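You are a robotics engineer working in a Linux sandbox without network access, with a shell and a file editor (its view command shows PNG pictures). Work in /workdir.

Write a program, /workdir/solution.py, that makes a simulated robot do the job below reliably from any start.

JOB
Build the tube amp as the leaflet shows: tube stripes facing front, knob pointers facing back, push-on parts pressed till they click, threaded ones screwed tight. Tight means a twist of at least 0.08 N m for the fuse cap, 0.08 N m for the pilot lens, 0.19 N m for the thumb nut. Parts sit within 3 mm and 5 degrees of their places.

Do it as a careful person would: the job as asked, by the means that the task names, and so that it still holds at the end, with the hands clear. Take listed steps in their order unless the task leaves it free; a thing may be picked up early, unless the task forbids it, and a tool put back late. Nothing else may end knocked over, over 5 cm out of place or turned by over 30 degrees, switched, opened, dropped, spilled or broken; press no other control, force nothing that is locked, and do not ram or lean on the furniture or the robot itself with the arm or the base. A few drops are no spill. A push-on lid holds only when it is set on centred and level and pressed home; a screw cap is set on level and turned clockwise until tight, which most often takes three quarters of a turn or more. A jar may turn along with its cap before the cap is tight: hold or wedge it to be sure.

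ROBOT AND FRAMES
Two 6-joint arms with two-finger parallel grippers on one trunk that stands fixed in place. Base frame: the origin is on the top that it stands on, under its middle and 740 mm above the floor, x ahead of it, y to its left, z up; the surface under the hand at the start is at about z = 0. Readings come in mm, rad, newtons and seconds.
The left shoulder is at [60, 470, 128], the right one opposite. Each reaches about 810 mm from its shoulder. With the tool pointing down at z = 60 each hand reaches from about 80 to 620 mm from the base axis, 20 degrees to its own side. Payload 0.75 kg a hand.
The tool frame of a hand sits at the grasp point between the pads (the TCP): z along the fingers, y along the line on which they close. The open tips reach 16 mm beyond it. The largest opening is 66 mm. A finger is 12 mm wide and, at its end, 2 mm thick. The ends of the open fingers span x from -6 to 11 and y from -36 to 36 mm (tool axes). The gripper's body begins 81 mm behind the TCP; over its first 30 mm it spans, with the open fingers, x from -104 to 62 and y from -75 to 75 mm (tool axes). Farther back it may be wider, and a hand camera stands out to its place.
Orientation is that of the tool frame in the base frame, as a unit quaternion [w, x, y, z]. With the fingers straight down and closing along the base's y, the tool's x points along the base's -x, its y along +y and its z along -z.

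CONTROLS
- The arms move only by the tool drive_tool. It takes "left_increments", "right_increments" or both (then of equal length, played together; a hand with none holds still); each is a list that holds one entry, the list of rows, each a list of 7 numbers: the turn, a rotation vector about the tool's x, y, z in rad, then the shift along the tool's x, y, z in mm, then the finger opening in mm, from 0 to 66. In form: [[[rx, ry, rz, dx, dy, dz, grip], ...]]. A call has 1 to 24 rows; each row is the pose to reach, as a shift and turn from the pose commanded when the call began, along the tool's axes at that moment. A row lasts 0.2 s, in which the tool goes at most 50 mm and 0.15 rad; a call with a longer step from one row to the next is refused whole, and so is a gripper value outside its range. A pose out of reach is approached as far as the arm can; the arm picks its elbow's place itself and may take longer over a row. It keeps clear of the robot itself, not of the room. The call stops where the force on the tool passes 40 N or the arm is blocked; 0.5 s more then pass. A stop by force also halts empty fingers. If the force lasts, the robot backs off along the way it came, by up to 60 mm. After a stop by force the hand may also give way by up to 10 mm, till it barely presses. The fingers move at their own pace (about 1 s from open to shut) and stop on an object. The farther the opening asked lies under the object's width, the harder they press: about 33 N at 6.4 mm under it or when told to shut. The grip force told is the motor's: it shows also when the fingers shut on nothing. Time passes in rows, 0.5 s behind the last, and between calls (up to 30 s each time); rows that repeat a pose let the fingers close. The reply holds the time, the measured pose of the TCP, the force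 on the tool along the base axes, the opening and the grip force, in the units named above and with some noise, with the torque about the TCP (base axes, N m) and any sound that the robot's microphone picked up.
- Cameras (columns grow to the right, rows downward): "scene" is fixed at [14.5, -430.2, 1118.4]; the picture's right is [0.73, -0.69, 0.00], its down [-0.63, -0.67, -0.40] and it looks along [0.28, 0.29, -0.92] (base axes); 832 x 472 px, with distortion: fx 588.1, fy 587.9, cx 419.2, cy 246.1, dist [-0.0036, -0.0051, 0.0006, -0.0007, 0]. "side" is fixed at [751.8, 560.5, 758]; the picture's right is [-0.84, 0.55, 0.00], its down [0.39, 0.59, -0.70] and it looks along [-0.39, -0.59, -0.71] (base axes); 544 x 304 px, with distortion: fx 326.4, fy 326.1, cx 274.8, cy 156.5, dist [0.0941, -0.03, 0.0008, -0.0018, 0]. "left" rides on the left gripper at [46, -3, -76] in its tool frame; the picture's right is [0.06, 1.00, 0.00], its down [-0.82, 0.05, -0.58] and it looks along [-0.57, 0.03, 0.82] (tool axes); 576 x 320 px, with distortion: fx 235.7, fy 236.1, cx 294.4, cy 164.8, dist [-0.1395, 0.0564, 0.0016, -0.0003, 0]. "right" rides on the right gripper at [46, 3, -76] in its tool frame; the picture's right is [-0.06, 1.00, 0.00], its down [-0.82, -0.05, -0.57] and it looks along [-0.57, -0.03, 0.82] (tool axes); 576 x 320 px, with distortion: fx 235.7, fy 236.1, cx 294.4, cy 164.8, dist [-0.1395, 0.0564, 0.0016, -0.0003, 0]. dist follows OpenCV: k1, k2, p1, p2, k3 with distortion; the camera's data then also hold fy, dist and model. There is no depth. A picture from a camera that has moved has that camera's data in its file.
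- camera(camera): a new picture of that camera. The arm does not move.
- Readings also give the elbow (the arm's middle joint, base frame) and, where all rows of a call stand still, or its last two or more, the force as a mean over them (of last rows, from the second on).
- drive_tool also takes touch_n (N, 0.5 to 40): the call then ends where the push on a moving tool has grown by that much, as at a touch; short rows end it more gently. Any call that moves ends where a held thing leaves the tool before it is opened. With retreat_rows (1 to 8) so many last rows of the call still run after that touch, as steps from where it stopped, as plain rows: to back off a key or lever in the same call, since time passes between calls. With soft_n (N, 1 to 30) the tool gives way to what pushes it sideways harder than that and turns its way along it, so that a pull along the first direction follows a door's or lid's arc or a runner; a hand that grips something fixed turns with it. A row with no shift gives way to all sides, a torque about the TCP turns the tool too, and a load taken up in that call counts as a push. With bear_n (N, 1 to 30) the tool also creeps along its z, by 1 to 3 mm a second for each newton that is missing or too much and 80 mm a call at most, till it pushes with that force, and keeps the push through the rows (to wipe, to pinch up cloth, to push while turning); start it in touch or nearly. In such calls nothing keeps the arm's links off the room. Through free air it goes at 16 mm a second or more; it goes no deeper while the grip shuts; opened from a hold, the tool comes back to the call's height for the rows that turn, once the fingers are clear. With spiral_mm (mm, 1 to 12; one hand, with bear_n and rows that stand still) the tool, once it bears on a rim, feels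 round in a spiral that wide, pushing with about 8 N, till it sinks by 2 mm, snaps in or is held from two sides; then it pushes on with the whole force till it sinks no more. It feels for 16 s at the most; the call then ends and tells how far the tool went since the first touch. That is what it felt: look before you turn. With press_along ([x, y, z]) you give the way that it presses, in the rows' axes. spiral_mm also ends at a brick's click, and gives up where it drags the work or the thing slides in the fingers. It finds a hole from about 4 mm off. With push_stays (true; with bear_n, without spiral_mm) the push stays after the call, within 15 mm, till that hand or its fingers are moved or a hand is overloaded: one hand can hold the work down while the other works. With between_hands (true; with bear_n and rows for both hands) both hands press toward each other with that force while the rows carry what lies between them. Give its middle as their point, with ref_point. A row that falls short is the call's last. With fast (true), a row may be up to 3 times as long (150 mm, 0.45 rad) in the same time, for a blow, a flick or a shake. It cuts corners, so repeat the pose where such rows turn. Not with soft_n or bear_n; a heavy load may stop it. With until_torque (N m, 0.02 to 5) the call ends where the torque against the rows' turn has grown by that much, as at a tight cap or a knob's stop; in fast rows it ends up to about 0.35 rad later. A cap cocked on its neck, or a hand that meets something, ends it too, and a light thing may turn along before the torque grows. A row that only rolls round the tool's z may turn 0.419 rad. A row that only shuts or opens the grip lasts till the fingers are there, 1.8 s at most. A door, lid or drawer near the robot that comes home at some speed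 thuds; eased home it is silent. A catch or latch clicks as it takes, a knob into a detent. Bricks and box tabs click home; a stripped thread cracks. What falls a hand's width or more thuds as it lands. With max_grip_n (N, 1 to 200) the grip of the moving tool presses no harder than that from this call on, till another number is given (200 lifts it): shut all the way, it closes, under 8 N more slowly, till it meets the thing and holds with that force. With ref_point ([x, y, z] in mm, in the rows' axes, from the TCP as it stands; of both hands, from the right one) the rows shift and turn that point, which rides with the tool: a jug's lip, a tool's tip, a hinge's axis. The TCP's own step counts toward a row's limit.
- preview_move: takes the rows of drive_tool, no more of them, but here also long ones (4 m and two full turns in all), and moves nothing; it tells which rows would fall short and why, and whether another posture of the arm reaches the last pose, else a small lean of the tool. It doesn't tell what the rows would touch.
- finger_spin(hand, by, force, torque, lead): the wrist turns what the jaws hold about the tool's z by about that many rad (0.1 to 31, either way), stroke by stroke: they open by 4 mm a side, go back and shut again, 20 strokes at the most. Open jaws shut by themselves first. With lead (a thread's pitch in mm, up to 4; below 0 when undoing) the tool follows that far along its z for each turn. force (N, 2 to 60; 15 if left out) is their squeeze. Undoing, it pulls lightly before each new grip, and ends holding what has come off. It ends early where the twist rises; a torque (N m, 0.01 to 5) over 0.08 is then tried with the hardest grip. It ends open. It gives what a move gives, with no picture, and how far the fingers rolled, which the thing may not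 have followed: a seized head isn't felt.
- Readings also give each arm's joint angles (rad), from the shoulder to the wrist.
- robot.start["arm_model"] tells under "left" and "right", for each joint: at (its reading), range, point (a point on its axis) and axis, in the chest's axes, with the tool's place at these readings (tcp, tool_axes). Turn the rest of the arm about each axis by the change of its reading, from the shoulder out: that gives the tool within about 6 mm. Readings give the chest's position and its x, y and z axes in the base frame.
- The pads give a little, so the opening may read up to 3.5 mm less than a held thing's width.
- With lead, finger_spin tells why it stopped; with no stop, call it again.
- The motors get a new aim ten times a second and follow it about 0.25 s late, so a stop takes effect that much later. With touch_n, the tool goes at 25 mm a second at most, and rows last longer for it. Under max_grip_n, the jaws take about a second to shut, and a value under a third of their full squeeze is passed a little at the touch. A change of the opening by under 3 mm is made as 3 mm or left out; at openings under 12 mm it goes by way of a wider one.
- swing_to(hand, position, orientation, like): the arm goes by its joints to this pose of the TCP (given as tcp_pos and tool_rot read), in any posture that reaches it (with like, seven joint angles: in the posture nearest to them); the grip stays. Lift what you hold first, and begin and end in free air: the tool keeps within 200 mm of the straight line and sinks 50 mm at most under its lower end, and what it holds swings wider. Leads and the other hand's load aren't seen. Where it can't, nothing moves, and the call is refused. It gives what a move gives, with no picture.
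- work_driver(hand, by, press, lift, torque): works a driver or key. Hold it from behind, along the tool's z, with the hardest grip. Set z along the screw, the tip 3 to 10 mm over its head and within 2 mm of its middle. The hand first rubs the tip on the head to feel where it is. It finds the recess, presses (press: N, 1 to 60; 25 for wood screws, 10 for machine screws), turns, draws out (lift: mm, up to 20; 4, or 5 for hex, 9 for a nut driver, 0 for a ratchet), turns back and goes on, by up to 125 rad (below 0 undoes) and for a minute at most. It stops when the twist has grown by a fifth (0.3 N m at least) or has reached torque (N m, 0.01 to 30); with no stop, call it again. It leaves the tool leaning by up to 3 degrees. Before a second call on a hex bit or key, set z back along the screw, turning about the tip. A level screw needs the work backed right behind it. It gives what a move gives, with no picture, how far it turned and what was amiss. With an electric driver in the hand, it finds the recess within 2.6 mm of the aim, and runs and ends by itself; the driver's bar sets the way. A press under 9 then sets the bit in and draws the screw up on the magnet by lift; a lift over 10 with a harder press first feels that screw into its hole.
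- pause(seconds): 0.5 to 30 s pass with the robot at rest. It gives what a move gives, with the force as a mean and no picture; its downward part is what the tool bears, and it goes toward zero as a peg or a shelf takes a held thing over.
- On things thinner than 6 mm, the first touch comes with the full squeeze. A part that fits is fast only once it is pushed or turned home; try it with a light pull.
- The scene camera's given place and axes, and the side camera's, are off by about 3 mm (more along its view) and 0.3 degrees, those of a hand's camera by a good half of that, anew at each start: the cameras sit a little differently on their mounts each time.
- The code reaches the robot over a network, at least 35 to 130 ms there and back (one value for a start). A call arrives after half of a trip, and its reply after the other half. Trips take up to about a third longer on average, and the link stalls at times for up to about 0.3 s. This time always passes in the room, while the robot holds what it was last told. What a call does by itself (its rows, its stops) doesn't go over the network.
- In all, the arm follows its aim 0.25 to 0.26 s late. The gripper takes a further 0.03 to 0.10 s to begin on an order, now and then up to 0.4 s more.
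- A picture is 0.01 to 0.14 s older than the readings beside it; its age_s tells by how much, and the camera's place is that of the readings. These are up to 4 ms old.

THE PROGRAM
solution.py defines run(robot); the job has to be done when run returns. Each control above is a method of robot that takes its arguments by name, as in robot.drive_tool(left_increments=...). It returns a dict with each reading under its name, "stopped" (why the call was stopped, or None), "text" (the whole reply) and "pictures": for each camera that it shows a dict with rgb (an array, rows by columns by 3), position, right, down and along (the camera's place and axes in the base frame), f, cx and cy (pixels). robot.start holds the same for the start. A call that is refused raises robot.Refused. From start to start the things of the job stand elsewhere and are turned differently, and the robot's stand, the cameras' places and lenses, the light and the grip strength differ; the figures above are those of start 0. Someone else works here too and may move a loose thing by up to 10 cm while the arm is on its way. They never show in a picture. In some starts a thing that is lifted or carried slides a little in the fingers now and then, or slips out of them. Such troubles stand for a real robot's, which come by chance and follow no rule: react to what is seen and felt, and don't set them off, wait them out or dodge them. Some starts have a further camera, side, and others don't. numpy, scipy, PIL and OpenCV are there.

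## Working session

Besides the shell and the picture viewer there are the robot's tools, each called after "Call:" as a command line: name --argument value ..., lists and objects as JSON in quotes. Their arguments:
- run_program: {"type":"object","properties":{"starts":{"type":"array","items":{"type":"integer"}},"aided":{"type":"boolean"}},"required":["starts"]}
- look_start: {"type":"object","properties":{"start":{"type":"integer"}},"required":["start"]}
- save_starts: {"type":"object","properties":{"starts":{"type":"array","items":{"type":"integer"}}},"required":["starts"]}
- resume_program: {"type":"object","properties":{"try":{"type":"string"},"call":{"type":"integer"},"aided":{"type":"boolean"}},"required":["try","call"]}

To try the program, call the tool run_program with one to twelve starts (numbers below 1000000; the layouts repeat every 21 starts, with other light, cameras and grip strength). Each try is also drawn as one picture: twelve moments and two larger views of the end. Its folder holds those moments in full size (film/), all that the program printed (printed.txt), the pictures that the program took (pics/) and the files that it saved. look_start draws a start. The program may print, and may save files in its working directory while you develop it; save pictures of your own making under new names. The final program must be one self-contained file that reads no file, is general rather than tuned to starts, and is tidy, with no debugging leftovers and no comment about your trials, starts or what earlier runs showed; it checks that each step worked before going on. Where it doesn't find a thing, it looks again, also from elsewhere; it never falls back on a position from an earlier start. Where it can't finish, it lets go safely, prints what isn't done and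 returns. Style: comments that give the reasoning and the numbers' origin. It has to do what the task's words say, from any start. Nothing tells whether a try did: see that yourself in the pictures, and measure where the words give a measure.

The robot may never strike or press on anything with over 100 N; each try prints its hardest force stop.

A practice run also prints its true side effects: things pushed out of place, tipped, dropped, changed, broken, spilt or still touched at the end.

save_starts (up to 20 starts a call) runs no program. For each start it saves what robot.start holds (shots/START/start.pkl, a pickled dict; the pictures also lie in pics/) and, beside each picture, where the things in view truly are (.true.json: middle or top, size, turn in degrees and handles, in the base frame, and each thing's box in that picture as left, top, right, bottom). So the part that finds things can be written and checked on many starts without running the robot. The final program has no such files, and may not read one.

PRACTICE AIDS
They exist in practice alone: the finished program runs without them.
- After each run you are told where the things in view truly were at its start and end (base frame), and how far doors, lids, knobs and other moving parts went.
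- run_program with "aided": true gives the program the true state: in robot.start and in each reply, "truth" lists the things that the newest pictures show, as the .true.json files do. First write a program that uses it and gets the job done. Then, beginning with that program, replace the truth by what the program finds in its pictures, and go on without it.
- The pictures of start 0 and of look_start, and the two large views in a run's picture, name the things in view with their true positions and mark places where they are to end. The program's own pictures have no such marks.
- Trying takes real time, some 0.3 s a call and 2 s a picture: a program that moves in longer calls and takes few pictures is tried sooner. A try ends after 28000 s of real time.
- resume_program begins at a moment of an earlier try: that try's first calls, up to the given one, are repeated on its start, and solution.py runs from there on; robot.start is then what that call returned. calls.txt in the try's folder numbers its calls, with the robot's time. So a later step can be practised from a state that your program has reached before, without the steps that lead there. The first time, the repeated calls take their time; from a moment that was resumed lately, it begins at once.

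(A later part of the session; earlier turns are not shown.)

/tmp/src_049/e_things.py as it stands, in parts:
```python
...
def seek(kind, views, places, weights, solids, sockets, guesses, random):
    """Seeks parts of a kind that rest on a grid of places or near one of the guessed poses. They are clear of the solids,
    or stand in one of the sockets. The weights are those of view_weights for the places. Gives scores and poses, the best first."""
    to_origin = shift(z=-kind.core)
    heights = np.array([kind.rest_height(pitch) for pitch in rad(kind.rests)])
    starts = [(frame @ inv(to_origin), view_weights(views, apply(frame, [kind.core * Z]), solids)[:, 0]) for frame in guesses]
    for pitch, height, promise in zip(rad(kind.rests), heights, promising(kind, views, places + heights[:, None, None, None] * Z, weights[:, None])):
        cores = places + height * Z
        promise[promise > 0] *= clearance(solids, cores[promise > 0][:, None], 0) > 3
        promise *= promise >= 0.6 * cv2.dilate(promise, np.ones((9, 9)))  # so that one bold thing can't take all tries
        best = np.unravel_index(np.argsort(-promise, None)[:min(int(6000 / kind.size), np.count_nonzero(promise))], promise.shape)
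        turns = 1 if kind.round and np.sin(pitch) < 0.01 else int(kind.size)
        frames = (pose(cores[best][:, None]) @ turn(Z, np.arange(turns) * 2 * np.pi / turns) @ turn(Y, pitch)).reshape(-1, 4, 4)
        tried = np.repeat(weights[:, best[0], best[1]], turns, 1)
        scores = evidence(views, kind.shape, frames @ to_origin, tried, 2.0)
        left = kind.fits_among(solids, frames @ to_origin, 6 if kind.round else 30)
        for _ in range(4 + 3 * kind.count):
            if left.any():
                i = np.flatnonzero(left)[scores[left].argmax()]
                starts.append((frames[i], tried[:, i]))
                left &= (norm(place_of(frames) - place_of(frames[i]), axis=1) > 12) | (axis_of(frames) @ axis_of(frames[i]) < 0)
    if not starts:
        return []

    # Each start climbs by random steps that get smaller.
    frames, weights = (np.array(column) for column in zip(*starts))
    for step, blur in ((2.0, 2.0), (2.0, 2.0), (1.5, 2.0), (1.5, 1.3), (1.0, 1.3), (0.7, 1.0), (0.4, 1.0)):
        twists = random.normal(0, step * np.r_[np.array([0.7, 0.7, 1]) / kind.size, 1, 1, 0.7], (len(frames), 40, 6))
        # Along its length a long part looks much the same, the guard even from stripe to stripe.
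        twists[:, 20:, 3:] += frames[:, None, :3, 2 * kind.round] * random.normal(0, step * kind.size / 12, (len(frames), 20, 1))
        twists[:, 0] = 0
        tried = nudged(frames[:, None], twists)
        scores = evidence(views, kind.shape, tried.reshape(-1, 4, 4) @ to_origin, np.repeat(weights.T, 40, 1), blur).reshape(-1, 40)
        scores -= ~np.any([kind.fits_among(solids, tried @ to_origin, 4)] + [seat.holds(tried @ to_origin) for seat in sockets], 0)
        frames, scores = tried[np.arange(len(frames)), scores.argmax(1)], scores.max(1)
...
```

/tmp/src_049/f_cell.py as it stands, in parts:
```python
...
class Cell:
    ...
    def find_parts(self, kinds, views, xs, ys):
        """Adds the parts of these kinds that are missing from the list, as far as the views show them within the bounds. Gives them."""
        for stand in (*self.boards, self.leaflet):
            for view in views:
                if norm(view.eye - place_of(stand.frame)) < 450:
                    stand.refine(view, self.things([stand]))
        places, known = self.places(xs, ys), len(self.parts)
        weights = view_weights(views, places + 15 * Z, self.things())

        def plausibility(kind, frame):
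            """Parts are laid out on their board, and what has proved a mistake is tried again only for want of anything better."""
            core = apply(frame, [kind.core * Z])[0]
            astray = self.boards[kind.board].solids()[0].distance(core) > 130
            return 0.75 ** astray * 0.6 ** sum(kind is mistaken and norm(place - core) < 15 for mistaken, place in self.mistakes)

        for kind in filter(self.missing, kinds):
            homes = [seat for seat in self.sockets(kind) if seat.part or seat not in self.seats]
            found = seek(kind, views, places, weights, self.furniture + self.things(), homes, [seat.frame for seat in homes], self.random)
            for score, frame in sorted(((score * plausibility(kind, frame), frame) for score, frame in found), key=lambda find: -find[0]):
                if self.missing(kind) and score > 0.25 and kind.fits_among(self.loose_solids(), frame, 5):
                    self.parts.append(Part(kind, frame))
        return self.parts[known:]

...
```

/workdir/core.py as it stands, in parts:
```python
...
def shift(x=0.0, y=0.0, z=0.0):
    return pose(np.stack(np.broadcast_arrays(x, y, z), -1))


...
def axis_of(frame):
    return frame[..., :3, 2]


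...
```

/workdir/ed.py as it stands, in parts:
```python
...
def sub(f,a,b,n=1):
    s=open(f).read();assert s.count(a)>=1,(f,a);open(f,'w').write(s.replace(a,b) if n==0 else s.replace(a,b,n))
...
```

```bash
cd /workdir && cat src/g_plan.py
```

```text
# ------------------------------------------------------------------------------------------------
# Choosing arm and grasp, and a place to set a part down on where no one grasp will do
# ------------------------------------------------------------------------------------------------

HOVER = 14.0  # how far a part or the finger tips stay above what they are to meet, till a picture has been taken
PUSH_GAP = 3.0  # how far behind a part the tips come down to push it


@dataclass
class Move:
    cost: float
    arm: Arm
    grasp: np.ndarray  # the tool's pose in the part's frame
    seat: Seat
    spin: np.ndarray  # the part's pose in the seat's frame
    stroke: float = 0.0  # how far the hand can then turn it clockwise


def rise_for(kind, frame, tools):
    """How far the open hand must go up for its tips to clear a part in this pose."""
    top = (apply(frame, kind.spheres[:, :3])[:, 2] + kind.spheres[:, 3]).max()
    return top + HOVER - (place_of(tools) + TIP * axis_of(tools))[..., 2]


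def strokes(costs):
    """For each grasp: through how many spins the hand can turn on clockwise."""
    free, steps = np.isfinite(costs), 0
    for step in range(1, costs.shape[-1]):
        free = free & np.isfinite(np.roll(costs, step, -1))
        steps = steps + free
    return steps


def links(first, second):
    """The cost of one grasp in two poses, by the part's spin in the second: spins x arms x grips x grasp's spins."""
    return np.array([first + np.roll(second, -spin, -1) for spin in range(first.shape[-1])])


def levelling(frame):
    """The spin about its axis from which grasps are tabled for a part in this pose, so that some close level."""
    return turn(Z, np.arctan2(-frame[2, 1], -frame[2, 0]) * (abs(frame[2, 2]) < 0.98))


class Planner:
    def __init__(self, cell):
        self.cell = cell
        self.snags = []  # the tool's poses where the present step has gone wrong before

    def shyness(self, tools):
        """A cost for being placed and turned like one of the snags, so that the next try is another one."""
        twists = [twist_between(snag, tools) / [0.6, 0.6, 0.6, 25, 25, 100] for snag in self.snags]
        return sum(1.5 * np.exp(-(twist ** 2).sum(-1)) for twist in twists)

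    def costs(self, part, frame, depth=0.0, wanted=True, grasps=None):
        """What each grasp of the part in this pose costs, by arm, grip and spin. The cost is infinite where an arm
        can't come straight down to it. It grows with the hand's tilt, near things and joint limits, for
        a stretched arm, whose height is hard to set, and where a neighbour hides the part from the camera."""
        cell, kind = self.cell, part.kind
        grasps = kind.grasps if grasps is None else grasps
        tools = frame @ grasps
        tilt, slant = angle_between(axis_of(tools), -Z), np.abs(tools[..., 2, 1])
        costs, solids = np.full((2, *tilt.shape), np.inf), cell.furniture + cell.things([part])
        for arm, cost, chosen in zip(cell.arms, costs, np.broadcast_to(wanted & (tilt < rad(68)) & (slant < 0.55), costs.shape)):
            heights = np.array([0, 0.3, 1])[:, None] * np.maximum(rise_for(kind, frame, tools[chosen]), depth + HOVER)
            joints = arm.joints_for(shift(z=heights) @ tools[chosen])
            slack, gap = joint_slack(joints).min(0), np.zeros(chosen.sum())
            free = (slack > 0) & (np.ptp(joints, axis=0).max(-1) < 1)
            for stage in joints[::-1]:
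                gap[free] = cell.gaps(arm, stage[free], kind.opening, solids)
                free &= gap > 1
            cost[chosen] = np.where(free, 0.5 * (tilt[chosen] / rad(45)) ** 2 + (slant[chosen] / 0.35) ** 2
                                    + np.maximum(1 - gap / 6, 0) ** 2 + np.maximum(1 - slack / 0.2, 0) ** 2
                                    + np.maximum(2.1 - 2 * joints[0, :, 2], 0) ** 2, np.inf)
        if not depth:
            core = apply(frame, [kind.core * Z])[0]
            eyes = place_of(shift(z=rise_for(kind, frame, tools)) @ tools @ cell.arms[0].mount)
            costs += 2 * np.any([solid.hides(eyes, core) for solid in solids if solid.half.min() > 5 and solid.distance(core) > 0], 0)
        off_middle = 0 if kind.round else np.abs(grasps[..., 0, 3]) / 150  # the guard would hang askew
        return costs + off_middle + self.shyness(tools)

    def ease(self, part, frame):
        """The cost of the best grasp of the part in this pose."""
        return self.costs(part, frame @ levelling(frame)).min()

    def seat_costs(self, part, seat, frame):
        """The costs in a socket count double, and a thread wants long strokes. Also gives those, in rad."""
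        costs = 2 * self.costs(part, frame, seat.depth * (part.seat is None))
        # A camera that looks along a long part's axis sees neither its lower end nor how it leans.
        sights = apply(part.kind.grasps, [place_of(self.cell.arms[0].mount)])[..., 0, :]
        costs += (part.kind.height > 30) * 1.5 * np.maximum(1 - np.hypot(sights[..., 0], sights[..., 1]) / 60, 0)
        if seat.sleeve:  # the aim is good enough for it only if the picture also shows half of the chassis
            arm, marks = self.cell.arms[0], apply(self.cell.chassis.frame, CHASSIS.edges[::8, :3])
            shown = arm.would_show(shift(z=HOVER) @ frame @ part.kind.grasps @ arm.mount, marks).mean(-1)
            costs += 2.5 * np.maximum(1 - shown / 0.5, 0)
        turns = strokes(costs) * 2 * np.pi / part.kind.spins
        return costs + seat.threaded * 2.5 / (turns + 0.3), turns

    def best(self, part, costs, seat, spins, turns=None):
        """The cheapest move among the links with these spins."""
        kind, costs = part.kind, costs[spins]
        costs = costs + self.cell.random.uniform(0, 0.05, costs.shape)  # so that a second try differs from the first
        spin, arm, grip, around = np.unravel_index(costs.argmin(), costs.shape)
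        stroke = 0 if turns is None else turns[arm, grip, (around + spins[spin]) % kind.spins]
        return Move(costs.min(), self.cell.arms[arm], kind.grasps[grip, around], seat, kind.spun(spins[spin]), stroke)

    def stopovers(self, part, pitch):
        """Free places for setting the part down with its axis at this angle from the vertical."""
        cell, kind, others = self.cell, part.kind, self.cell.obstacles([part])
        rings = [] if pitch else [ring for ring in cell.rings(kind) if kind.fits_among(cell.loose_solids([part]), ring.frame, 1)]
        if not pitch and kind.sections[0][2] < 0.3 * kind.core:  # it doesn't stand safely on its stem
            return rings
        places = cell.places(FIELD_X, FIELD_Y)
        reach = np.ones((int(kind.size / 2) + 3,) * 2)
        flat = cv2.erode(places[..., 2], reach) == cv2.dilate(places[..., 2], reach)
        places = places[::4, ::4][(flat & (places[..., 2] < PLATE))[::4, ::4]]
        room = np.min([solid.distance(places + 15 * Z) for solid in others], 0)
        out = np.array([norm(places - arm.shoulder, axis=1) for arm in cell.arms])
        merits = np.where((room > kind.size * np.sin(pitch) + 30) & (out.min(0) > 250), np.minimum(room, 90) - out.max(0) / 10, -np.inf)
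        frames, yaws = [], np.arange(0, 360, 60 if np.sin(pitch) > 0.1 else 360)
        while np.isfinite(merits).any() and len(frames) < max(6 * len(yaws), 10):
            place = places[merits.argmax()]
            merits[norm(places - place, axis=1) < 80] = -np.inf
            rests = turn(Z, rad(yaws + 30 * (len(frames) % 12 == 6))) @ turn(Y, pitch)
            frames += list(pose(place + kind.rest_height(pitch) * Z) @ rests @ shift(z=-kind.core))
        return rings + [Seat(kind, None, frame) for frame in frames]

    def plan(self, part, seat):
        """The next move: to the seat if a good grasp fits both ends, else to where the part can be taken anew."""
        kind, spins, level = part.kind, np.arange(part.kind.spins), levelling(part.frame)
        here = self.costs(part, part.frame @ level)
        there, turns = self.seat_costs(part, seat, seat.frame @ level)
        move = self.best(part, links(here, there), seat, spins[:1] if kind.marked else spins, turns)
        move.cost = move.cost if part.oriented else np.inf

        wanted = np.isfinite(here + np.zeros_like(there)).any(-1, keepdims=True) | np.isfinite(there).any(-1, keepdims=True)
        # Upright is best. What is upside down and hemmed in may first have to go to a freer place as it is.
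        upright = np.full(here.shape, np.inf)
        for pitch, enough in ((0, 3), (np.pi / 2, 8), (angle_between(axis_of(part.frame), Z), 99)):
            for stop in self.stopovers(part, pitch) if move.cost > enough else ():
                between = self.costs(part, stop.frame, stop.depth, wanted)
                onward = links(there, between).min((1, 2, 3))
                if not part.oriented:  # the mark must come round to the other side
                    onward = 4 + (stop.frame @ kind.spun(spins))[:, :3, 1] @ (part.frame @ level)[:3, 1] + 6 * pitch
                # Where two moves won't do either, the part should get upright, or to where it can be set upright.
                upright = upright if pitch else np.minimum(upright, between)
                detour = 20 + 3 * pitch + min(links(upright, between).min(), 5) / 2 + self.cell.random.uniform(0, 0.5)
                onward = np.minimum(onward if kind.marked else np.full(kind.spins, onward.min()), detour)
                way = self.best(part, links(here, between) + 1.5 + onward[:, None, None, None], stop, spins)
                move = min(move, way, key=lambda option: option.cost)
        if np.isinf(move.cost):
            raise Trouble(f"no way is found to bring the {kind.name} to its place")
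        move.grasp, move.spin = level @ move.grasp, (level if move.seat is seat else np.eye(4)) @ move.spin @ inv(level)
        return move

    def plan_aside(self, arm):
        """The move that sets the held part down as it is now held: best where it came from, unless that is a seat of the chassis."""
        part, moves = arm.part, []
        spins = part.kind.spun(np.arange(part.kind.spins))
        stops = [(50 * (part.origin in self.cell.seats), part.origin)]
        stops += [(1 + pitch, stop) for pitch in (0, np.pi / 2) for stop in self.stopovers(part, pitch)]
        for handicap, stop in stops:
            costs = self.costs(part, stop.frame, stop.depth, grasps=spins[None] @ inv(part.hold))[self.cell.arms.index(arm), 0]
            moves.append(Move(handicap + costs.min(), arm, inv(part.hold), stop, spins[costs.argmin()]))
        return min(moves, key=lambda move: move.cost)

    def plan_stroke(self, part):
        """The grasp from which a threaded part can best be turned on."""
        costs, turns = self.seat_costs(part, part.seat, part.frame)
        move = self.best(part, costs[None], part.seat, [0], turns)
        if np.isinf(move.cost):
            raise Trouble(f"no arm can turn the {part.kind.name}")
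        return move

    def plan_press(self, part, opening):
        """The pose in which the finger tips best stand on top of a seated part. Gives arm, pose and the point of touch."""
        cell, leans = self.cell, rad(np.arange(-60, 61, 10))
        points = np.array([(PAD - 6 * np.sign(lean), 0, TIP) for lean in leans])  # a leaning tip stands on its lower edge
        tools = (part.seat.frame @ shift(z=part.kind.height) @ turn(Z, rad(np.arange(0, 360, 15)))[:, None]
                 @ turn(Y, leans) @ HAND_DOWN @ pose(-points))
        options = []
        for arm in cell.arms:
            joints = arm.joints_for(shift(z=[0, 2 * HOVER])[:, None, None] @ tools)
            slack = joint_slack(joints).min(0)
            for at in zip(*np.nonzero(slack > 0)):
                gap = cell.gaps(arm, joints[0][at], opening, cell.furniture + cell.things([part]))
                cost = 2 * leans[at[1]] ** 2 + max(1 - gap / 8, 0) ** 2 + max(1 - slack[at] / 0.3, 0) ** 2 + self.shyness(tools[at])
                options += [(cost, arm, tools[at], points[at[1]])] * bool(gap > 1)
        if not options:
            raise Trouble(f"no arm can press on the {part.kind.name}")
        return min(options, key=lambda option: option[0])[1:]

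    def pushes(self, part, floor):
        """Ways and lengths by which the part can slide to where it is easier to take, the best first."""
        kind, (x, y, z) = part.kind, axis_of(part.frame)
        others = self.cell.obstacles([part]) + [board.solids()[0] for board in self.cell.boards if floor < BOARD_TOP]
        lengths, options = np.arange(0, 91, 5), []
        for step in range(8):
            way = turn(Z, np.arctan2(y, x) + step * np.pi / 4)[:3, 0]
            gaps = clearance(others, apply(pose(np.outer(lengths, way)) @ part.frame, kind.spheres[:, :3]), kind.spheres[:, 3])
            level = self.cell.floors(part.core + np.outer(lengths + 5, way))[:, 2] == floor  # it must not fall off a board
            rolls = abs(z) < 0.2 and step % 4 > 0  # pushed from the side, what lies flat may roll anywhere
            for length in lengths[np.cumprod(level & (gaps > min(gaps[0], 1) - 1.5)) > 0][3::3]:
                ease = max(self.ease(part, pose(slid * way) @ part.frame) for slid in (length - 4, length + 2))
                # Where no push promises a grasp, any one at least makes the part lie differently.
                options.append((min(ease, self.cell.random.uniform(20, 25)) + length / 100 + 3 * rolls, way, length))
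        return [option[1:] for option in sorted(options, key=lambda option: option[0])]

    def plan_push(self, part):
        """A push with the shut finger tips that frees a wedged part. Gives the arm, the tool's first pose and the shift."""
        cell, arm, fingers = self.cell, self.cell.nearest_arm(part.core), hand_spheres(0)[:2 * len(FINGER_SPHERES)]
        x, y, floor = cell.floors(part.core[None])[0]
        solids, backs = cell.furniture + cell.things([part]), np.arange(8, part.kind.size + 40, 1.5)
        for way, length in self.pushes(part, floor)[:20]:
            # The hand's spin, its lean about x and y, its offset to the side and its lift are drawn at random, then round the best ones.
            draws, push = cell.random.normal(0, [2, 0.4, 0.4, 2, 8], (1200, 5)), (length + PUSH_GAP) * way
            for _ in range(4):
                # The lower the tips the better, but between a round part and a wall there is room only higher up.
                lifts = np.minimum(np.abs(draws[:, 4]), max(min(part.core[2] - floor, 16), 3))
                hands = (pose(np.outer(draws[:, 3], np.cross(Z, way)) + np.outer(lifts, Z), rotation(draws[:, 1:4] * [1, 1, 0]))
                         @ turn(Z, draws[:, 0]))
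                tools = pose((x, y, floor + 6) - np.outer(backs, way))[:, None] @ hands @ HAND_DOWN @ shift(-PAD, 0, -TIP)
                back = (clearance(part.solids(), apply(tools, fingers[:, :3]), fingers[:, 3]) > PUSH_GAP).argmax(0)
                tools = tools[back, np.arange(len(draws))]
                joints = arm.joints_for(pose([0 * Z, push / 2, push, 20 * Z, 60 * Z, push + 60 * Z])[:, None] @ tools)
                free = (joint_slack(joints).min(0) > 0.05) & (np.ptp(joints, axis=0).max(-1) < 1) & (back > 0)
                gap = np.full(len(draws), -99.0)
                gap[free] = cell.gaps(arm, joints[:, free], 0, solids).min(0)
                costs = (backs[back] / 10 + ((draws[:, 1:] / [1, 1, 6, 12]) ** 2).sum(1) + 6 * np.maximum(1 - gap / 6, 0) ** 2
                         + self.shyness(tools))
                draws = np.repeat(draws[np.argsort(costs)[:15]], 25, 0) + cell.random.normal(0, [0.15, 0.05, 0.05, 1, 1.5], (375, 5))
            if gap[costs.argmin()] > 1:
                return arm, tools[costs.argmin()], push
        raise Trouble(f"the fingers find no room at the {part.kind.name}")
```

```bash
cd /workdir && cat src/h_hands.py
```

```text
# ------------------------------------------------------------------------------------------------
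# Handling the parts
# ------------------------------------------------------------------------------------------------

# Twists in N m. A running thread takes under 0.05. Once the part meets its seat the twist grows by 0.8 a radian,
# and the fingers slip from about 0.3 on, which makes the hand wander and shove the chassis.
# The tight twist is a little over the most that the job asks for, the thumb nuts' 0.19.
SEATED_TWIST, TIGHT_TWIST = 0.11, 0.21
LEAD = 0.17  # mm that a thread advances per radian


class Fitter:
    def __init__(self, robot):
        self.cell = Cell(robot)
        self.planner = Planner(self.cell)

    def move_to(self, arm, tool, **options):
        stopped = arm.glide(tool, **options)
        if stopped:
            raise Trouble(f"the {arm.side} arm was stopped: {stopped}")

    def sight(self, part, view, degrees, mm, frame=None):
        """Corrects the part's pose as this hand's camera sees it, within these bounds. One picture leaves much
        open, so wider bounds are taken only where they fit clearly better. Says whether the part shows."""
        before, fits = (part.frame, part.doubt), []
        # The guard looks much the same one stripe further on.
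        for slid, wider, handicap in [(0, 1, 0), (0, 5, 0.15)] + [(-GUARD_PITCH, 1, 0.05), (GUARD_PITCH, 1, 0.05)] * (not part.kind.round):
            part.frame, part.doubt = before[0] @ shift(slid), before[1]
            part.loosen(wider * np.array(degrees), wider * np.array(mm), frame)
            share = part.refine(view, self.cell.things([part]), VIEW_ERROR)
            if share and share >= 0.5:
                fits.append((share - handicap, part.frame, part.doubt))
        part.frame, part.doubt = max(fits, key=lambda found: found[0])[1:] if fits else before
        return bool(fits)

    def grip(self, part, move):
        """Goes over the part, looks at it once more, comes straight down and shuts the fingers on it."""
        cell, arm, kind = self.cell, move.arm, part.kind
        cell.park(cell.other(arm))
        arm.opening, tool = kind.opening, part.frame @ move.grasp
        cell.travel(arm, arm.joints_for(shift(z=rise_for(kind, part.frame, tool)) @ tool))
        if not self.sight(part, cell.look(arm), 1, (1.5, 1.5, 0.5)):
            raise Trouble(f"the {kind.name} does not show under the hand")
        part.straighten()
        tool = part.frame @ move.grasp
        self.move_to(arm, shift(z=HOVER / 2 + rise_for(kind, part.frame, tool) - HOVER) @ tool)
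        self.move_to(arm, tool, step=8, rest=1)
        arm.settle(tool, across=1.5, upright=1.5)
        before = arm.tool
        arm.set_fingers(0)
        if not -4.5 < arm.width - kind.width < 4:  # the pads give by up to 3.5 mm
            self.open_and_rise(arm, part)
            raise Trouble(f"the fingers missed the {kind.name}")
        # The fingers centre the part between them and turn it square to their faces.
        hold = inv((before + arm.tool) / 2) @ part.frame
        hold = aligned(pose(place_of(hold), rotation(rotation_vector(hold[:3, :3]))), axis_of(hold) * [1, 0, 1])
        middle = apply(hold, [place_of(move.grasp @ shift(PAD, 0, 8)) * [not kind.round, 0, 1]])[0]
        arm.part, part.hold = part, shift(y=-middle[1]) @ hold
        part.frame, part.doubt = arm.tool @ part.hold, np.zeros((6, 6))
        part.loosen((0.3, 1, 0.3), (0.5, 0.3, 0.5), arm.tool @ shift(PAD, 0, 8))
        part.loosen((0, 0, 0.4), 0, part.frame)

    def open_and_rise(self, arm, part):
        if arm.part:
            part.move(arm.tool @ part.hold)
        if part.seat:  # it can't be below home: a hard press has made the fingers slide down it
            part.move(shift(z=max(place_of(part.seat.frame - part.frame)[2], 0)) @ part.frame)
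        arm.set_fingers(max(part.kind.opening, arm.width + 8))
        arm.part = part.hold = None
        self.move_to(arm, shift(z=max(rise_for(part.kind, part.frame, arm.tool), 0)) @ arm.tool, step=10, rest=1)

    def check_hold(self, arm, stand):
        """Looks at the held part and at what is under it. The part may have slid or swung, but only along the pads."""
        part = arm.part
        if arm.width < part.kind.width - 8:
            raise Trouble(f"the {part.kind.name} has slipped out of the fingers")
        view = self.cell.look(arm)
        if isinstance(part.shape, Marked):  # a round part also rolls as it slides
            part.loosen((0, 0, 2.5), 0, part.frame)
        self.sight(part, view, (0.2, 0.7, 0.2), (0.4, 0.2, 0.4), arm.tool @ shift(PAD, 0, 8))
        part.hold = inv(arm.tool) @ part.frame
        if stand in self.cell.boards:
            self.cell.follow_board(stand, view, VIEW_ERROR)

    def pick(self, part, move):
        """Takes the part and lifts it out of what it stands in."""
        self.grip(part, move)
        stood_in = [seat for seat in self.cell.sockets(part.kind) if seat.holds(part.frame)]
        part.seat, part.origin = None, stood_in[0] if stood_in else Seat(part.kind, None, part.frame)
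        self.move_to(move.arm, shift(z=max(part.origin.depth, 6) + HOVER) @ move.arm.tool, step=6)

    def lift_clear(self, arm):
        """Lifts the held part straight out of whatever it may be in."""
        part, heights = arm.part, np.arange(0, 80, 4)
        centres = apply(shift(z=heights) @ part.frame, part.kind.spheres[:, :3])
        height = heights[np.minimum(clearance([TABLE] + self.cell.things([part]), centres, part.kind.spheres[:, 3]), HOVER / 2).argmax()]
        if height:
            self.move_to(arm, shift(z=height) @ arm.tool, step=6)

    def push_free(self, part):
        """Slides a part that lies too close to other things to be taken."""
        arm, tool, push = self.planner.plan_push(part)
        self.cell.park(self.cell.other(arm))
        arm.opening = 0.0
        self.cell.travel(arm, arm.joints_for(shift(z=60) @ tool))
        self.move_to(arm, tool, step=8, rest=1)
        arm.settle(tool, across=2, upright=2)
        self.move_to(arm, pose(push) @ tool, step=3, rest=1)
        part.move(pose(push - PUSH_GAP * unit(push)) @ part.frame)
        self.move_to(arm, pose(push - 5 * unit(push)) @ tool, step=3)
        self.move_to(arm, shift(z=60) @ arm.tool, rest=1)
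        arm.set_fingers(part.kind.opening)  # shut, they would hide the part from the camera

    def set_in(self, part, move):
        """Carries the part over its seat, aims by the camera and lowers it in."""
        cell, arm, seat = self.cell, move.arm, move.seat

        def tool(height, aside=(0, 0)):
            """The tool's pose for the part to be this high above home, and so far to the side."""
            return shift(*aside, height) @ seat.frame @ move.spin @ inv(part.hold)

        def offset():
            return place_of(arm.tool @ part.hold - seat.frame)

        def levered():
            return cell.ear.clicks < 0 and seat in cell.seats

        def creep(rim, level, aside=(0, 0)):
            """Comes down in short steps, each aimed anew, for a long one ends up to 3 mm aside if the rim holds the part
            back. Ends below the level, or where the part lags by more than a sticking joint would make it."""
            lag = 0
            for _ in range(12):
                before = offset()[2]
                step = np.clip((before - rim) / 2.5, 2, 6)
                self.move_to(arm, tool(before - step, aside), step=2, rest=1)
                lag = max(lag + offset()[2] - (before - step), 0) * (offset()[2] < rim + 2.5)
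                if offset()[2] < level or lag > 2.5 or arm.bearing > SOLID:
                    return

        def rub(rim, level, radius):
            """Slides the part lightly over the rim, each time to where the hole now most likely is.
            Under the 8 N of the robot's own spiral a shield tilts, and so levers its tube out."""
            places = grid((-3, 3), (-3, 3), 0.2).reshape(-1, 3)[:, :2]
            chances = np.exp(-(norm(places, axis=1) / radius) ** 2)
            tried, top, lead = offset()[:2], offset()[2], np.zeros(2)
            self.move_to(arm, shift(z=4) @ arm.tool, step=3)
            for count in range(24):
                chances *= 1 - 0.8 * np.exp(-(norm(places - tried, axis=1) / 0.7) ** 2)  # the socket catches within 0.7 mm
                place = places[chances.argmax()]
                if not count:
                    self.move_to(arm, tool(top + 2.5, place), step=3, rest=1)
                arm.follow([arm.joints_for(tool(top - 0.7, place + lead))], rest=1, force=3, point=place_of(part.hold), pace=3)
                tried = offset()[:2]
                lead = np.clip(lead + 0.5 * (place - tried), -1.5, 1.5)  # makes up for what the sticking joints fall short
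                if offset()[2] < top - 1.3:
                    creep(rim, level, tried)
                    if offset()[2] < level:  # the hole has shown where the part truly is
                        part.hold = inv(arm.tool) @ shift(*-tried) @ arm.tool @ part.hold
                        return
                    top = min(top, offset()[2])
                    self.move_to(arm, shift(z=4) @ arm.tool, step=3)
                if levered():
                    return

        def sink(rim, level, radius):
            """Seeks the hole if the part is above the level, unless the hand has strayed so far that aiming
            anew is better. Says whether it got below."""
            if offset()[2] > level and norm(offset()[:2]) < radius + 0.8:
                if seat.sleeve:
                    rub(rim, level, radius)
                else:
                    arm.feel_for_hole(radius)
            return offset()[2] < level and norm(offset()[:2]) < 5  # farther off, it has only slipped down beside the hole

        def lower(radius):
            """Goes past each rim and on to the bottom. Says whether the part got there."""
            for rim in seat.rims:
                self.move_to(arm, tool(rim + 8), step=3, rest=1)
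                self.check_hold(arm, seat.stand)
                inside = max(rim - 3.5, seat.play + 1.5)  # the chamfers let it sink by up to 2.6 mm beside the hole
                creep(rim, inside)
                if not sink(rim, inside, radius):
                    return False
            if offset()[2] > seat.play + 1:
                self.move_to(arm, tool(seat.play), step=3, rest=1)
            arm.follow([arm.joints_for(tool(min(offset()[2], seat.play) - 1))], rest=2, force=6, point=place_of(part.hold), pace=5)
            return sink(rim, min(inside, seat.play + 3), radius + 1)

        cell.travel(arm, arm.joints_for(tool(seat.depth + HOVER)))
        self.check_hold(arm, seat.stand)
        if not seat.depth:
            # If the part has swung in the fingers the hand may come down first. The part then falls the last few mm.
            if not arm.glide(tool(4), step=6) and arm.bearing < SOLID:
                arm.glide(tool(-1.5), step=2, rest=1)
            return
        for radius in (1.5, 2, 3, 3):  # the aim is mostly good to a millimetre, and a narrow search drags least
            if levered():
                raise Trouble(f"the {part.kind.name} has levered another part out")
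            if lower(radius) and not levered():
                return
            arm.relax()
            self.move_to(arm, shift(z=seat.depth + HOVER - offset()[2]) @ arm.tool, step=4, rest=1)
            # The rim may have pushed it up between the fingers, or swung it.
            part.move(arm.tool @ part.hold)
            part.loosen((0, 0, 1), (0, 0, 2), part.frame)
            part.loosen((0.3, 3, 0.3), (1, 0.3, 1), arm.tool @ shift(PAD, 0, 8))
            self.check_hold(arm, seat.stand)
        raise Trouble(f"the {part.kind.name} does not go into its place")

    def press(self, arm, tool, point):
        """Pushes straight down, harder and harder, till something is heard to snap or to pop."""
        ear, joints = self.cell.ear, arm.joints_for(tool)
        clicks = ear.clicks
        for force in (16, 23, 30, 38, 48):
            arm.follow([joints], rest=3, force=force, point=point, pace=5 if force < 32 else 40)
            if ear.clicks != clicks or place_of(arm.tool - tool)[2] < -5:
                break
        arm.relax()

    def press_on_top(self, part):
        """Presses with the finger tips, which bear more than a grip on a smooth part does. Gives the arm."""
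        opening = part.kind.width - 12  # the tips then straddle a dome and the hole in a shield
        arm, tool, point = self.planner.plan_press(part, opening)
        self.cell.park(self.cell.other(arm))
        arm.opening = opening
        self.cell.travel(arm, arm.joints_for(shift(z=2 * HOVER) @ tool))
        self.move_to(arm, shift(z=6) @ tool, step=6, rest=1)
        arm.settle(shift(z=6) @ tool, point)
        self.move_to(arm, tool, step=2)
        self.press(arm, tool, point)
        self.move_to(arm, shift(z=HOVER) @ arm.tool, step=6)
        arm.set_fingers(part.kind.opening)
        return arm

    def stroke(self, arm, part, angle, twist, step=0.12):
        """Turns the held part clockwise about its seat's axis, as far as the arm can. Says whether the twist stopped it."""
        axis = pose(place_of(part.seat.frame))
        angles = np.linspace(0, angle, int(abs(angle) / step) + 2)[1:]
        path = arm.joints_for(axis @ shift(z=-LEAD * angles) @ turn(Z, -angles) @ inv(axis) @ arm.tool)
        smooth = np.abs(np.diff(np.vstack([arm.joints, path]), axis=0)).max(1) < 0.5  # no joint jumps from one end of its range to the other
        path = path[np.cumprod(smooth & (joint_slack(path) > -0.06)) > 0]
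        stopped = len(path) and arm.follow(path, rest=2, force=4, point=place_of(part.hold), until_torque=twist)
        if stopped and "torque" not in stopped:
            raise Trouble(f"the {arm.side} arm was stopped: {stopped}")
        if not stopped:
            arm.relax()
        return bool(stopped)
```

```bash
cd /workdir && cat src/i_job.py; cat t138.py; cat reg.sh; cat t137.py
```

```text
# ------------------------------------------------------------------------------------------------
# The job
# ------------------------------------------------------------------------------------------------

TRIES = 12  # for each step


class Job(Fitter):
    def __init__(self, robot):
        super().__init__(robot)
        self.seats = self.cell.seats

    def loose_part(self, seat):
        """The part that stands loose in the seat, or else the one of its kind that is easiest to take."""
        loose = [part for part in self.cell.parts if part.kind is seat.kind and part.seat in (None, seat)]
        if not loose:
            raise Trouble(f"no {seat.kind.name} is to be seen")
        return min(loose, key=lambda part: (not seat.holds(part.frame), self.planner.ease(part, part.frame)))

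    def confirm(self, part):
        if not self.cell.inspect(part):
            raise Trouble(f"a {part.kind.name} is not where it seemed to be")

    def plan_with_care(self, part, seat):
        """Plans a move, and anew as long as the hand would come near other parts that haven't been looked at closely."""
        hand = hand_spheres(part.kind.opening)
        while True:
            move = self.planner.plan(part, seat)
            centres = apply(part.frame @ move.grasp, hand[:, :3])
            near = [other for other in self.cell.parts
                    if not other.checked and not other.seat and clearance(other.solids(), centres, hand[:, 3]) < 15]
            if not near:
                return move
            for other in near:
                self.confirm(other)

    def bring(self, seat):
        """Brings a part to the seat, by way of other places if need be, and holds it there. Gives the last move."""
        part = self.loose_part(seat)
        for _ in range(6):
            self.confirm(part)
            if self.planner.ease(part, part.frame) > 5.5:  # no grasp at all, or only such as have failed
                self.push_free(part)
                continue
            move = self.plan_with_care(part, seat)
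            self.pick(part, move)
            self.set_in(part, move)
            if move.seat is seat:
                seat.part, part.seat = part, seat
                return move
            self.open_and_rise(move.arm, part)
            part.loosen(4, 3)
        raise Trouble(f"the {part.kind.name} does not come to its place")

    def check_seated(self, seat, arm):
        """Looks at the part that the hand has just let go of. Gives how high it is above home, or None if it doesn't show."""
        part = seat.part
        self.cell.slid()
        view, offset = self.cell.look(arm), inv(seat.frame) @ part.frame
        part.frame = seat.frame @ shift(z=np.clip(offset[2, 3], 0, seat.play)) @ turn(Z, yaw_of(offset))
        part.doubt = np.zeros((6, 6))
        if not self.sight(part, view, (0.5, 0.5, 3), (0.4, 0.4, 1.5), part.frame):
            return None
        return place_of(part.frame - seat.frame)[2]

    def push_on(self, seat):
        move, ear = self.bring(seat), self.cell.ear
        arm, part = move.arm, seat.part
        # The guard only lies on its posts; all else clicks, some parts already while they are set in.
        if seat.play and not ear.clicks:
            self.press(arm, seat.frame @ move.spin @ inv(part.hold), place_of(part.hold))
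        if ear.clicks < 0:
            part.seat = None
            raise Trouble(f"the {part.kind.name} has levered another part out")
        self.open_and_rise(arm, part)
        height = self.check_seated(seat, arm)
        if seat.play and not ear.clicks and height is not None:
            height = self.check_seated(seat, self.press_on_top(part))
        if ear.clicks < 1 and (seat.play or height is None or height > 2.5):
            raise Trouble(f"the {part.kind.name} has not gone home")
        # Nothing sets a part straight in its socket, nor does it turn once it has clicked: it must come out again.
        if part.kind.marked and abs(self.cell.read_mark(part) or 0) > rad(3.2):  # of the 5 allowed; the reading may be off by 1.8
            raise Trouble(f"the {part.kind.name} faces the wrong way")

    def screw_in(self, seat):
        if not seat.filled:
            move = self.bring(seat)
            self.stroke(move.arm, seat.part, move.stroke, TIGHT_TWIST)  # till the thread has caught, the part would lean when let go
            self.open_and_rise(move.arm, seat.part)
        part = seat.part
        for _ in range(45):  # a nut takes 38 rad, and far from the arm a stroke is short
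            offset = inv(seat.frame) @ part.frame
            part.frame = seat.frame @ shift(z=np.clip(offset[2, 3], 0, seat.play)) @ turn(Z, yaw_of(offset))
            move = self.planner.plan_stroke(part)
            self.grip(part, move)
            seated = self.stroke(move.arm, part, move.stroke, SEATED_TWIST)
            # A stop takes the load off, so that a second, slow twist starts from nothing and proves the tightness.
            tight = seated and self.stroke(move.arm, part, 0.6, TIGHT_TWIST, 0.04)
            self.open_and_rise(move.arm, part)
            self.cell.slid()
            if tight:
                height = self.check_seated(seat, move.arm)
                if height is None or height < 2.5:
                    return
                # Tight while still high: the thread is crossed.
                self.grip(part, move)
                self.stroke(move.arm, part, -1.5, 1)
                self.open_and_rise(move.arm, part)
        raise Trouble(f"the {part.kind.name} does not get tight")

    def fill(self, seat):
        (self.screw_in if seat.threaded else self.push_on)(seat)
        seat.part.frame, seat.fast = seat.frame, True

    def empty_hands(self):
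        """Sets down what a hand holds, unless it stands in its seat or is gone."""
        for arm in self.cell.arms:
            part = arm.part
            if part:
                arm.relax()
                part.move(arm.tool @ part.hold)
            if part and arm.width < part.kind.width - 8:
                arm.part = part.hold = None
                self.cell.lose(part)
            elif part:
                if not part.seat:
                    self.lift_clear(arm)
                    self.set_in(part, self.planner.plan_aside(arm))
                self.open_and_rise(arm, part)

    def press_again(self, near):
        """A pop without a snap means that a push-on part near this seat is loose. Presses the nearest ones till one clicks."""
        ear, pushed = self.cell.ear, [seat for seat in self.seats[::-1] if seat.fast and seat.play and not seat.threaded]
        suspects = sorted(pushed, key=lambda seat: norm(place_of(seat.frame - near.frame)[:2]))[:3]
        for seat in 2 * suspects:
            if ear.clicks < 0:
                with suppress(Trouble):
                    self.press_on_top(seat.part)
        if suspects and ear.clicks < 0:
            suspects[0].fast = False
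        ear.clicks = max(ear.clicks, 0)

    def recover(self, seat):
        """After a trouble: frees the hands and makes sure of where things are."""
        cell = self.cell
        self.planner.snags += [arm.tool for arm in cell.arms]
        self.empty_hands()
        cell.follow_stands()
        for part in cell.parts:
            part.checked = False
        part = seat.part
        if seat.filled:
            part.seat = None
            if cell.inspect(part) and seat.threaded and seat.holds(part.frame) and axis_of(part.frame)[2] > np.cos(rad(8)):
                part.seat = seat  # its thread has caught
        # What stands loose in the seat may cover the part that has popped out. The next try takes it away.
        if not any(part.kind is seat.kind and not part.seat and seat.holds(part.frame) for part in cell.parts):
            self.press_again(seat)
        for kind in KINDS.values():
            if cell.missing(kind) and (kind is seat.kind or kind in cell.last_seen):
                cell.look_for(kind)

    def persist(self, step, remedy):
        """Tries a step, with the remedy before each further try. Says whether it worked."""
        for attempt in range(TRIES):
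            try:
                if attempt:
                    remedy()
                step()
                return True
            except (Trouble, self.cell.robot.Refused) as trouble:
                print(f"Trouble: {trouble}.")
        return False

    def build(self):
        if not self.persist(self.cell.get_to_know, self.empty_hands):
            raise Trouble("the things are not found")
        for seat in self.seats:
            self.cell.ear.clicks, self.planner.snags = 0, []
            # A part that is in its seat, though not proved fast, doesn't stand in the way of the next steps.
            if not self.persist(lambda: self.fill(seat), lambda: self.recover(seat)) and not seat.filled:
                raise Trouble(f"the {seat.kind.name} can't be fitted")
            self.empty_hands()
            self.press_again(seat)

    def withdraw(self):
        """Lets go and takes the arms away, as far as that can be done."""
        try:
            self.empty_hands()
        except (Trouble, self.cell.robot.Refused):
            for arm in self.cell.arms:
                if arm.part:
                    arm.glide(shift(z=-60) @ arm.tool, step=4, touch_n=8)
                    self.open_and_rise(arm, arm.part)
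        for arm in self.cell.arms:
            self.cell.park(arm)


def run(robot):
    job = Job(robot)
    for stage in (job.build, job.withdraw):
        try:
            stage()
        except (Trouble, robot.Refused) as trouble:
            print(f"Stopped: {trouble}.")
    left = [seat.kind.name for seat in job.seats if not seat.fast]
    print("Not done: " + ", ".join(left) if left else "The amp is built.")
from rp import *
import core,time,itertools,inspect as I
c,V=pickle.load(open('/tmp/c239b.pkl','rb'));kind=KINDS['pilot lens']
for v in V.values(): v.paints=paint_maps(np.asarray(load(v.file)['rgb'],np.float32))
src=I.getsource(core.seek)
def variant(*subs):
    s=src
    for a,b in subs: assert a in s,a;s=s.replace(a,b)
    exec(s,core.__dict__)
SEP=('axis_of(frames[i]) < 0)','axis_of(frames[i]) < 0.7)')
NEAR=('axis=1) > 12)','axis=1) > 3)')
BL=('tried, 2.0)','tried, 3.0)')
SCH='((2.0, 2.0), (2.0, 2.0), (1.5, 2.0), (1.5, 1.3), (1.0, 1.3), (0.7, 1.0), (0.4, 1.0))'
LONG=(SCH,'((2.0, 2.0), (2.0, 2.0), (1.5, 2.0), (1.5, 1.3), (1.0, 1.3), (1.0, 1.3),(0.7, 1.3),(0.7, 1.0),(0.7, 1.0), (0.4, 1.0), (0.4, 1.0))')
NOPROM=('promise >= 0.6 *','promise >= 0.0 *')
SINK=('kind.fits_among(solids, tried @ to_origin, 4)','kind.fits_among(solids, shift(z=-2.5) @ tried @ to_origin, 4)')
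F=aligned(pose([498.8,-313.5,11.7]),[.99,.16,0])@shift(z=-15)
sets=([307,310],[307,310,312],[325,327],[325,327,329],[310,312,329],[307,310,312,325],[307,312,325,327,329])
variant()
for ns in sets:
    vs=[V[n] for n in ns];f=F@shift(z=15)
    for st in (1,1,.5,.5,.3,.3):
        t=nudged(f,c.random.normal(0,st*np.r_[.05,.05,.05,1,1,1],(300,6)));t[0]=f;e=evidence(vs,kind.shape,t@shift(z=-15),np.ones((len(vs),300)),1.0);f=t[e.argmax()]
    print(ns,'true optimum',round(e.max(),2),place_of(f),axis_of(f))
for name,subs in dict(sink=[SINK],sepsink=[SEP,SINK],sepprom=[SEP,NOPROM,SINK],all=[SEP,NOPROM,LONG,SINK]).items():
  variant(*subs);s='';t=time.time()
  for ns in sets:
    ok=0;sc=[]
    for rep in range(4):
        p=Part(kind,pose([497+rep/2,-316+rep,12])@turn(Y,np.pi)@shift(z=-15));vs=[V[n] for n in ns];places=c.places(*(p.core[:2,None]+[-8,8]))
        found=core.seek(kind,vs,places,view_weights(vs,places+15*Z,c.things()),[TABLE]+c.things(),[],[p.frame,kind.flipped(p.frame)],c.random)
        ok+=axis_of(found[0][1])@[.99,.16,0]>.9;sc.append(found[0][0])
    s+=f' {ok}:{np.mean(sc):.2f}({np.degrees(angle_between(axis_of(found[0][1]),np.array([.99,.16,0]))):.0f},{apply(found[0][1],[15*Z])[0,2]:.0f})'
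  print(name.ljust(8),s,round((time.time()-t)/28,2))
#!/bin/bash
python3 t136.py "$1" $2 0 & python3 t136.py "$1" $2 1; wait
import pickle,sys,numpy as np
D={(d['run'],d['call']):d for d in pickle.load(open('/tmp/insp2.pkl','rb'))}
R=[{**pickle.load(open(f'/tmp/reg_{t}_0.pkl','rb')),**pickle.load(open(f'/tmp/reg_{t}_1.pkl','rb'))} for t in sys.argv[1:]]
for k in sorted(R[0]):
    d=D[k];s=f"{k[0][2]}_{k[0][9:]} {k[1]:4} {int(d['ok'])} "
    for r in R:
        row=r[k];a=row[-1][3][:3,2];s+=' | '+' '.join(f"{100*x[1]:3.0f}{'' if x[3][:3,2]@a>.9 else '!'}" for x in row).ljust(13)+f" L{100*row[-1][2]:<2.0f} {a[0]:4.1f} {a[1]:4.1f} {a[2]:4.1f}"
    print(s)
for r in R: print('time',np.mean([x[4] for row in r.values() for x in row]),'incons',sum(x[3][:3,2]@row[-1][3][:3,2]<.9 for k,row in r.items() if D[k]['ok'] for x in row))
```

```bash
cd /workdir && cat > /tmp/e.py <<'EOF'
import sys; sys.path.insert(0,'/workdir')
from ed import sub
sub('src/e_things.py','''        promise *= promise >= 0.6 * cv2.dilate(promise, np.ones((9, 9)))  # so that one bold thing can't take all tries
        best = np.unravel_index(np.argsort(-promise, None)[:min(int(6000 / kind.size), np.count_nonzero(promise))], promise.shape)
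''','''        if promise.size > tries:  # one bold thing must not take them all
            promise *= promise >= 0.6 * cv2.dilate(promise, np.ones((9, 9)))
        best = np.unravel_index(np.argsort(-promise, None)[:min(tries, np.count_nonzero(promise))], promise.shape)
''')
sub('src/e_things.py','''    to_origin = shift(z=-kind.core)
    heights =''','''    to_origin, tries = shift(z=-kind.core), int(6000 / kind.size)
    heights =''')
sub('src/e_things.py','axis_of(frames[i]) < 0)','axis_of(frames[i]) < 0.7)')
sub('src/e_things.py','''    for step, blur in ((2.0, 2.0), (2.0, 2.0), (1.5, 2.0), (1.5, 1.3), (1.0, 1.3), (0.7, 1.0), (0.4, 1.0)):''',
'''    for step, blur in zip(np.geomspace(2.2, 0.4, 10), (2.0,) * 3 + (1.3,) * 4 + (1.0,) * 3):''')
sub('src/f_cell.py','''            for score, frame in sorted(((score * plausibility(kind, frame), frame) for score, frame in found), key=lambda find: -find[0]):''',
'''            for score, frame in sorted(found, key=lambda find: -find[0] * plausibility(kind, find[1])):''')
EOF
python3 /tmp/e.py && python3 build.py && cat t136.py && time ./reg.sh "pilot lens" v2 && python3 t137.py bare v2 | tail -50
```

```text
2411 lines
# lens regression: variants of examine
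import sys,time,importlib.util
from t106 import *
import core
D=[d for d in pickle.load(open('/tmp/insp2.pkl','rb')) if d['name']==sys.argv[1]]
tag=sys.argv[2];part=int(sys.argv[3])
hard=[d for d in D if (not d['ok'] or len(d['ls'])>2) and not(d['run']=='044_start219' and d['call']>640)];easy=[d for d in D if d['ok'] and len(d['ls'])==2][::6]
out={}
for d in (hard+easy)[part::2]:
    c=cell_of(d['ls'][-1]);kind=KINDS[d['name']]
    c.parts=[p for p in c.parts if norm(p.core-d['at'])>12]
    for s in c.seats:
        if s.kind is kind: s.fast=False
    V=[vw(l) for l in d['ls']];row=[]
    for n in sorted({2,min(len(V),3),len(V)}):
        p=Part(kind,pose(d['at'])@shift(z=-kind.core));c.parts.append(p);t=time.time();s,lead,_=c.examine(p,V[:n]);c.parts.remove(p)
        row.append((n,s,lead,p.frame,time.time()-t))
    out[d['run'],d['call']]=row
pickle.dump(out,open(f'/tmp/reg_{tag}_{part}.pkl','wb'))
0_185  128 1  | 147           L22  0.0  0.0  1.0 | 148           L26  0.0  0.0  1.0
0_191  130 1  |  92! 119 119  L23 -0.4  0.9  0.0 | 118 117 121   L20 -0.4  0.9  0.0
0_192  123 1  | 148           L25  0.0  0.0  1.0 | 148           L27  0.0  0.1  1.0
3_193  262 1  | 119 117       L14 -0.7 -0.7  0.0 | 120 119       L19 -0.7 -0.7  0.0
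3_196  141 0  |  69  77       L12  0.0 -0.3 -1.0 |  73  75       L9   0.1 -0.2 -1.0
3_196  353 1  | 109           L23  0.4 -0.0 -0.9 | 111           L18  0.5  0.0 -0.9
3_196  376 1  |  86! 107      L13  0.6  0.2 -0.8 |  86! 112      L15  0.6  0.2 -0.8
3_197  145 0  |  92!  85!  70 L9   0.0 -0.2 -1.0 |  89!  84!  82 L13  0.0 -0.1 -1.0
3_197  256 0  |  48!  62      L4   0.3  0.7 -0.7 |  51!  57      L3   0.3  0.6 -0.7
3_197  279 0  |  72  45       L9  -0.3 -0.5 -0.8 |  79  65       L6   0.1 -0.2 -1.0
3_197  285 0  |  74!  81      L16  0.3 -0.3 -0.9 |  86  82       L16  0.1  0.2 -1.0
3_197  372 1  |  86!  87 111  L19  1.0  0.1 -0.0 | 103 102 112   L18  1.0  0.1 -0.0
3_197  400 1  |  98 110       L14  0.5 -0.9 -0.0 |  99 109       L16  0.5 -0.9 -0.0
3_202  236 1  | 145           L28  0.0  0.0  1.0 | 143           L28  0.0  0.0  1.0
3_212  250 1  | 116 114       L18 -0.5 -0.9  0.0 | 114 118       L18 -0.5 -0.9  0.0
4_210  133 0  |  81  87       L13 -0.3  0.3 -0.9 |  92  83       L11  0.0  0.3 -1.0
4_210  270 0  |  51  41       L2  -0.3  0.0 -1.0 |  47  45       L3   0.0 -0.0 -1.0
4_210  292 1  | 147           L27  0.0 -0.0  1.0 | 146           L27  0.0 -0.0  1.0
4_216  226 1  | 112           L16 -0.7 -0.7 -0.0 | 117           L16 -0.7 -0.7 -0.1
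4_217  139 0  |  83!  76      L7   0.1  0.0 -1.0 |  75!  72      L2   0.1  0.1 -1.0
4_217  357 1  | 113 111       L15  0.9 -0.5  0.1 | 118 117       L16  0.9 -0.5 -0.0
4_219  310 1  | 125           L15  0.4  0.9 -0.0 | 122           L15  0.4  0.9  0.0
4_219  323 0  |  43!   9      L0   0.5 -0.6 -0.7 |  39!   9      L0   0.5 -0.6 -0.7
4_219  350 0  |  74!  89  72  L11  0.6  0.2 -0.8 |  73!  84!  71 L11  0.3  0.1 -0.9
4_219  363 1  |  91  80!  86  L12  0.7  0.3 -0.7 |  93  88  93   L10  0.3 -0.0 -1.0
4_219  370 0  |  77  71       L6   0.4  0.7 -0.6 |  82  48       L9   0.8  0.3 -0.6
4_219  394 0  |  75  46       L3   0.5 -0.7 -0.6 |  97!  65      L1   0.8 -0.2 -0.6
4_219  402 0  |  90  55       L2   0.2  0.2 -1.0 |  87!  80      L3  -0.1  0.5 -0.8
4_219  477 1  |  93 100       L20 -0.0 -0.3 -1.0 |  99! 103      L23  0.1 -0.5 -0.9
4_219  490 1  |  98  95  96   L15  0.3 -0.1 -1.0 |  99 102  96   L14  0.2 -0.1 -1.0
4_219  507 0  |  87!  89      L0  -0.3 -0.3 -0.9 |  92 100       L7   0.2 -0.4 -0.9
4_219  530 0  | 125  95       L18  0.2 -0.2 -1.0 | 118!  99      L18 -0.2 -0.4 -0.9
4_219  582 1  |  88  89  90   L10  0.0 -0.2 -1.0 |  90  97  95   L12 -0.4  0.0 -0.9
4_219  605 1  | 102  97  89   L10 -0.3 -0.2 -0.9 | 101  95  97   L15 -0.2 -0.1 -1.0
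4_219  625 0  |  95!  92!  88 L4  -0.1 -0.4 -0.9 |  96  99  85   L2  -0.2 -0.1 -1.0
4_221  282 1  | 154           L32  0.0  0.0  1.0 | 152           L24 -0.0  0.0  1.0
5_219  133 1  |  99! 111      L17  0.7  0.0 -0.7 |  95! 114      L14  0.7  0.0 -0.7
5_219  273 1  |  95! 119      L24  0.7 -0.1 -0.7 |  98! 121      L16  0.7 -0.1 -0.7
5_219  296 1  | 126 119       L17  0.5 -0.9 -0.0 | 124 123       L14  0.5 -0.9  0.0
5_219  319 1  | 121           L24  0.5  0.9 -0.0 | 118           L23  0.5  0.9  0.1
5_225  249 1  | 142           L30 -0.0  0.0  1.0 | 142           L31 -0.0  0.0  1.0
5_228  400 1  | 151           L28  0.0 -0.0  1.0 | 149           L23  0.0 -0.0  1.0
6_231  135 1  | 155           L34  0.0  0.0  1.0 | 154           L35  0.0  0.0  1.0
6_233  275 1  | 117           L17  0.9 -0.5  0.0 | 120           L19  0.8 -0.5  0.0
6_235  134 1  | 107 120       L16 -0.8 -0.6  0.1 | 111 114       L16 -0.8 -0.7  0.1
6_236  209 1  | 158           L26  0.0 -0.0  1.0 | 156           L24  0.0  0.0  1.0
7_232  126 1  | 151           L34  0.0  0.0  1.0 | 152           L33  0.0  0.0  1.0
8_229  131 1  | 140           L27  0.0  0.0  1.0 | 145           L23 -0.0  0.0  1.0
time 0.9710688457622395 incons 15
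time 1.371193060508141 incons 11
real	1m42.980s
user	3m17.925s
sys	0m0.739s
```

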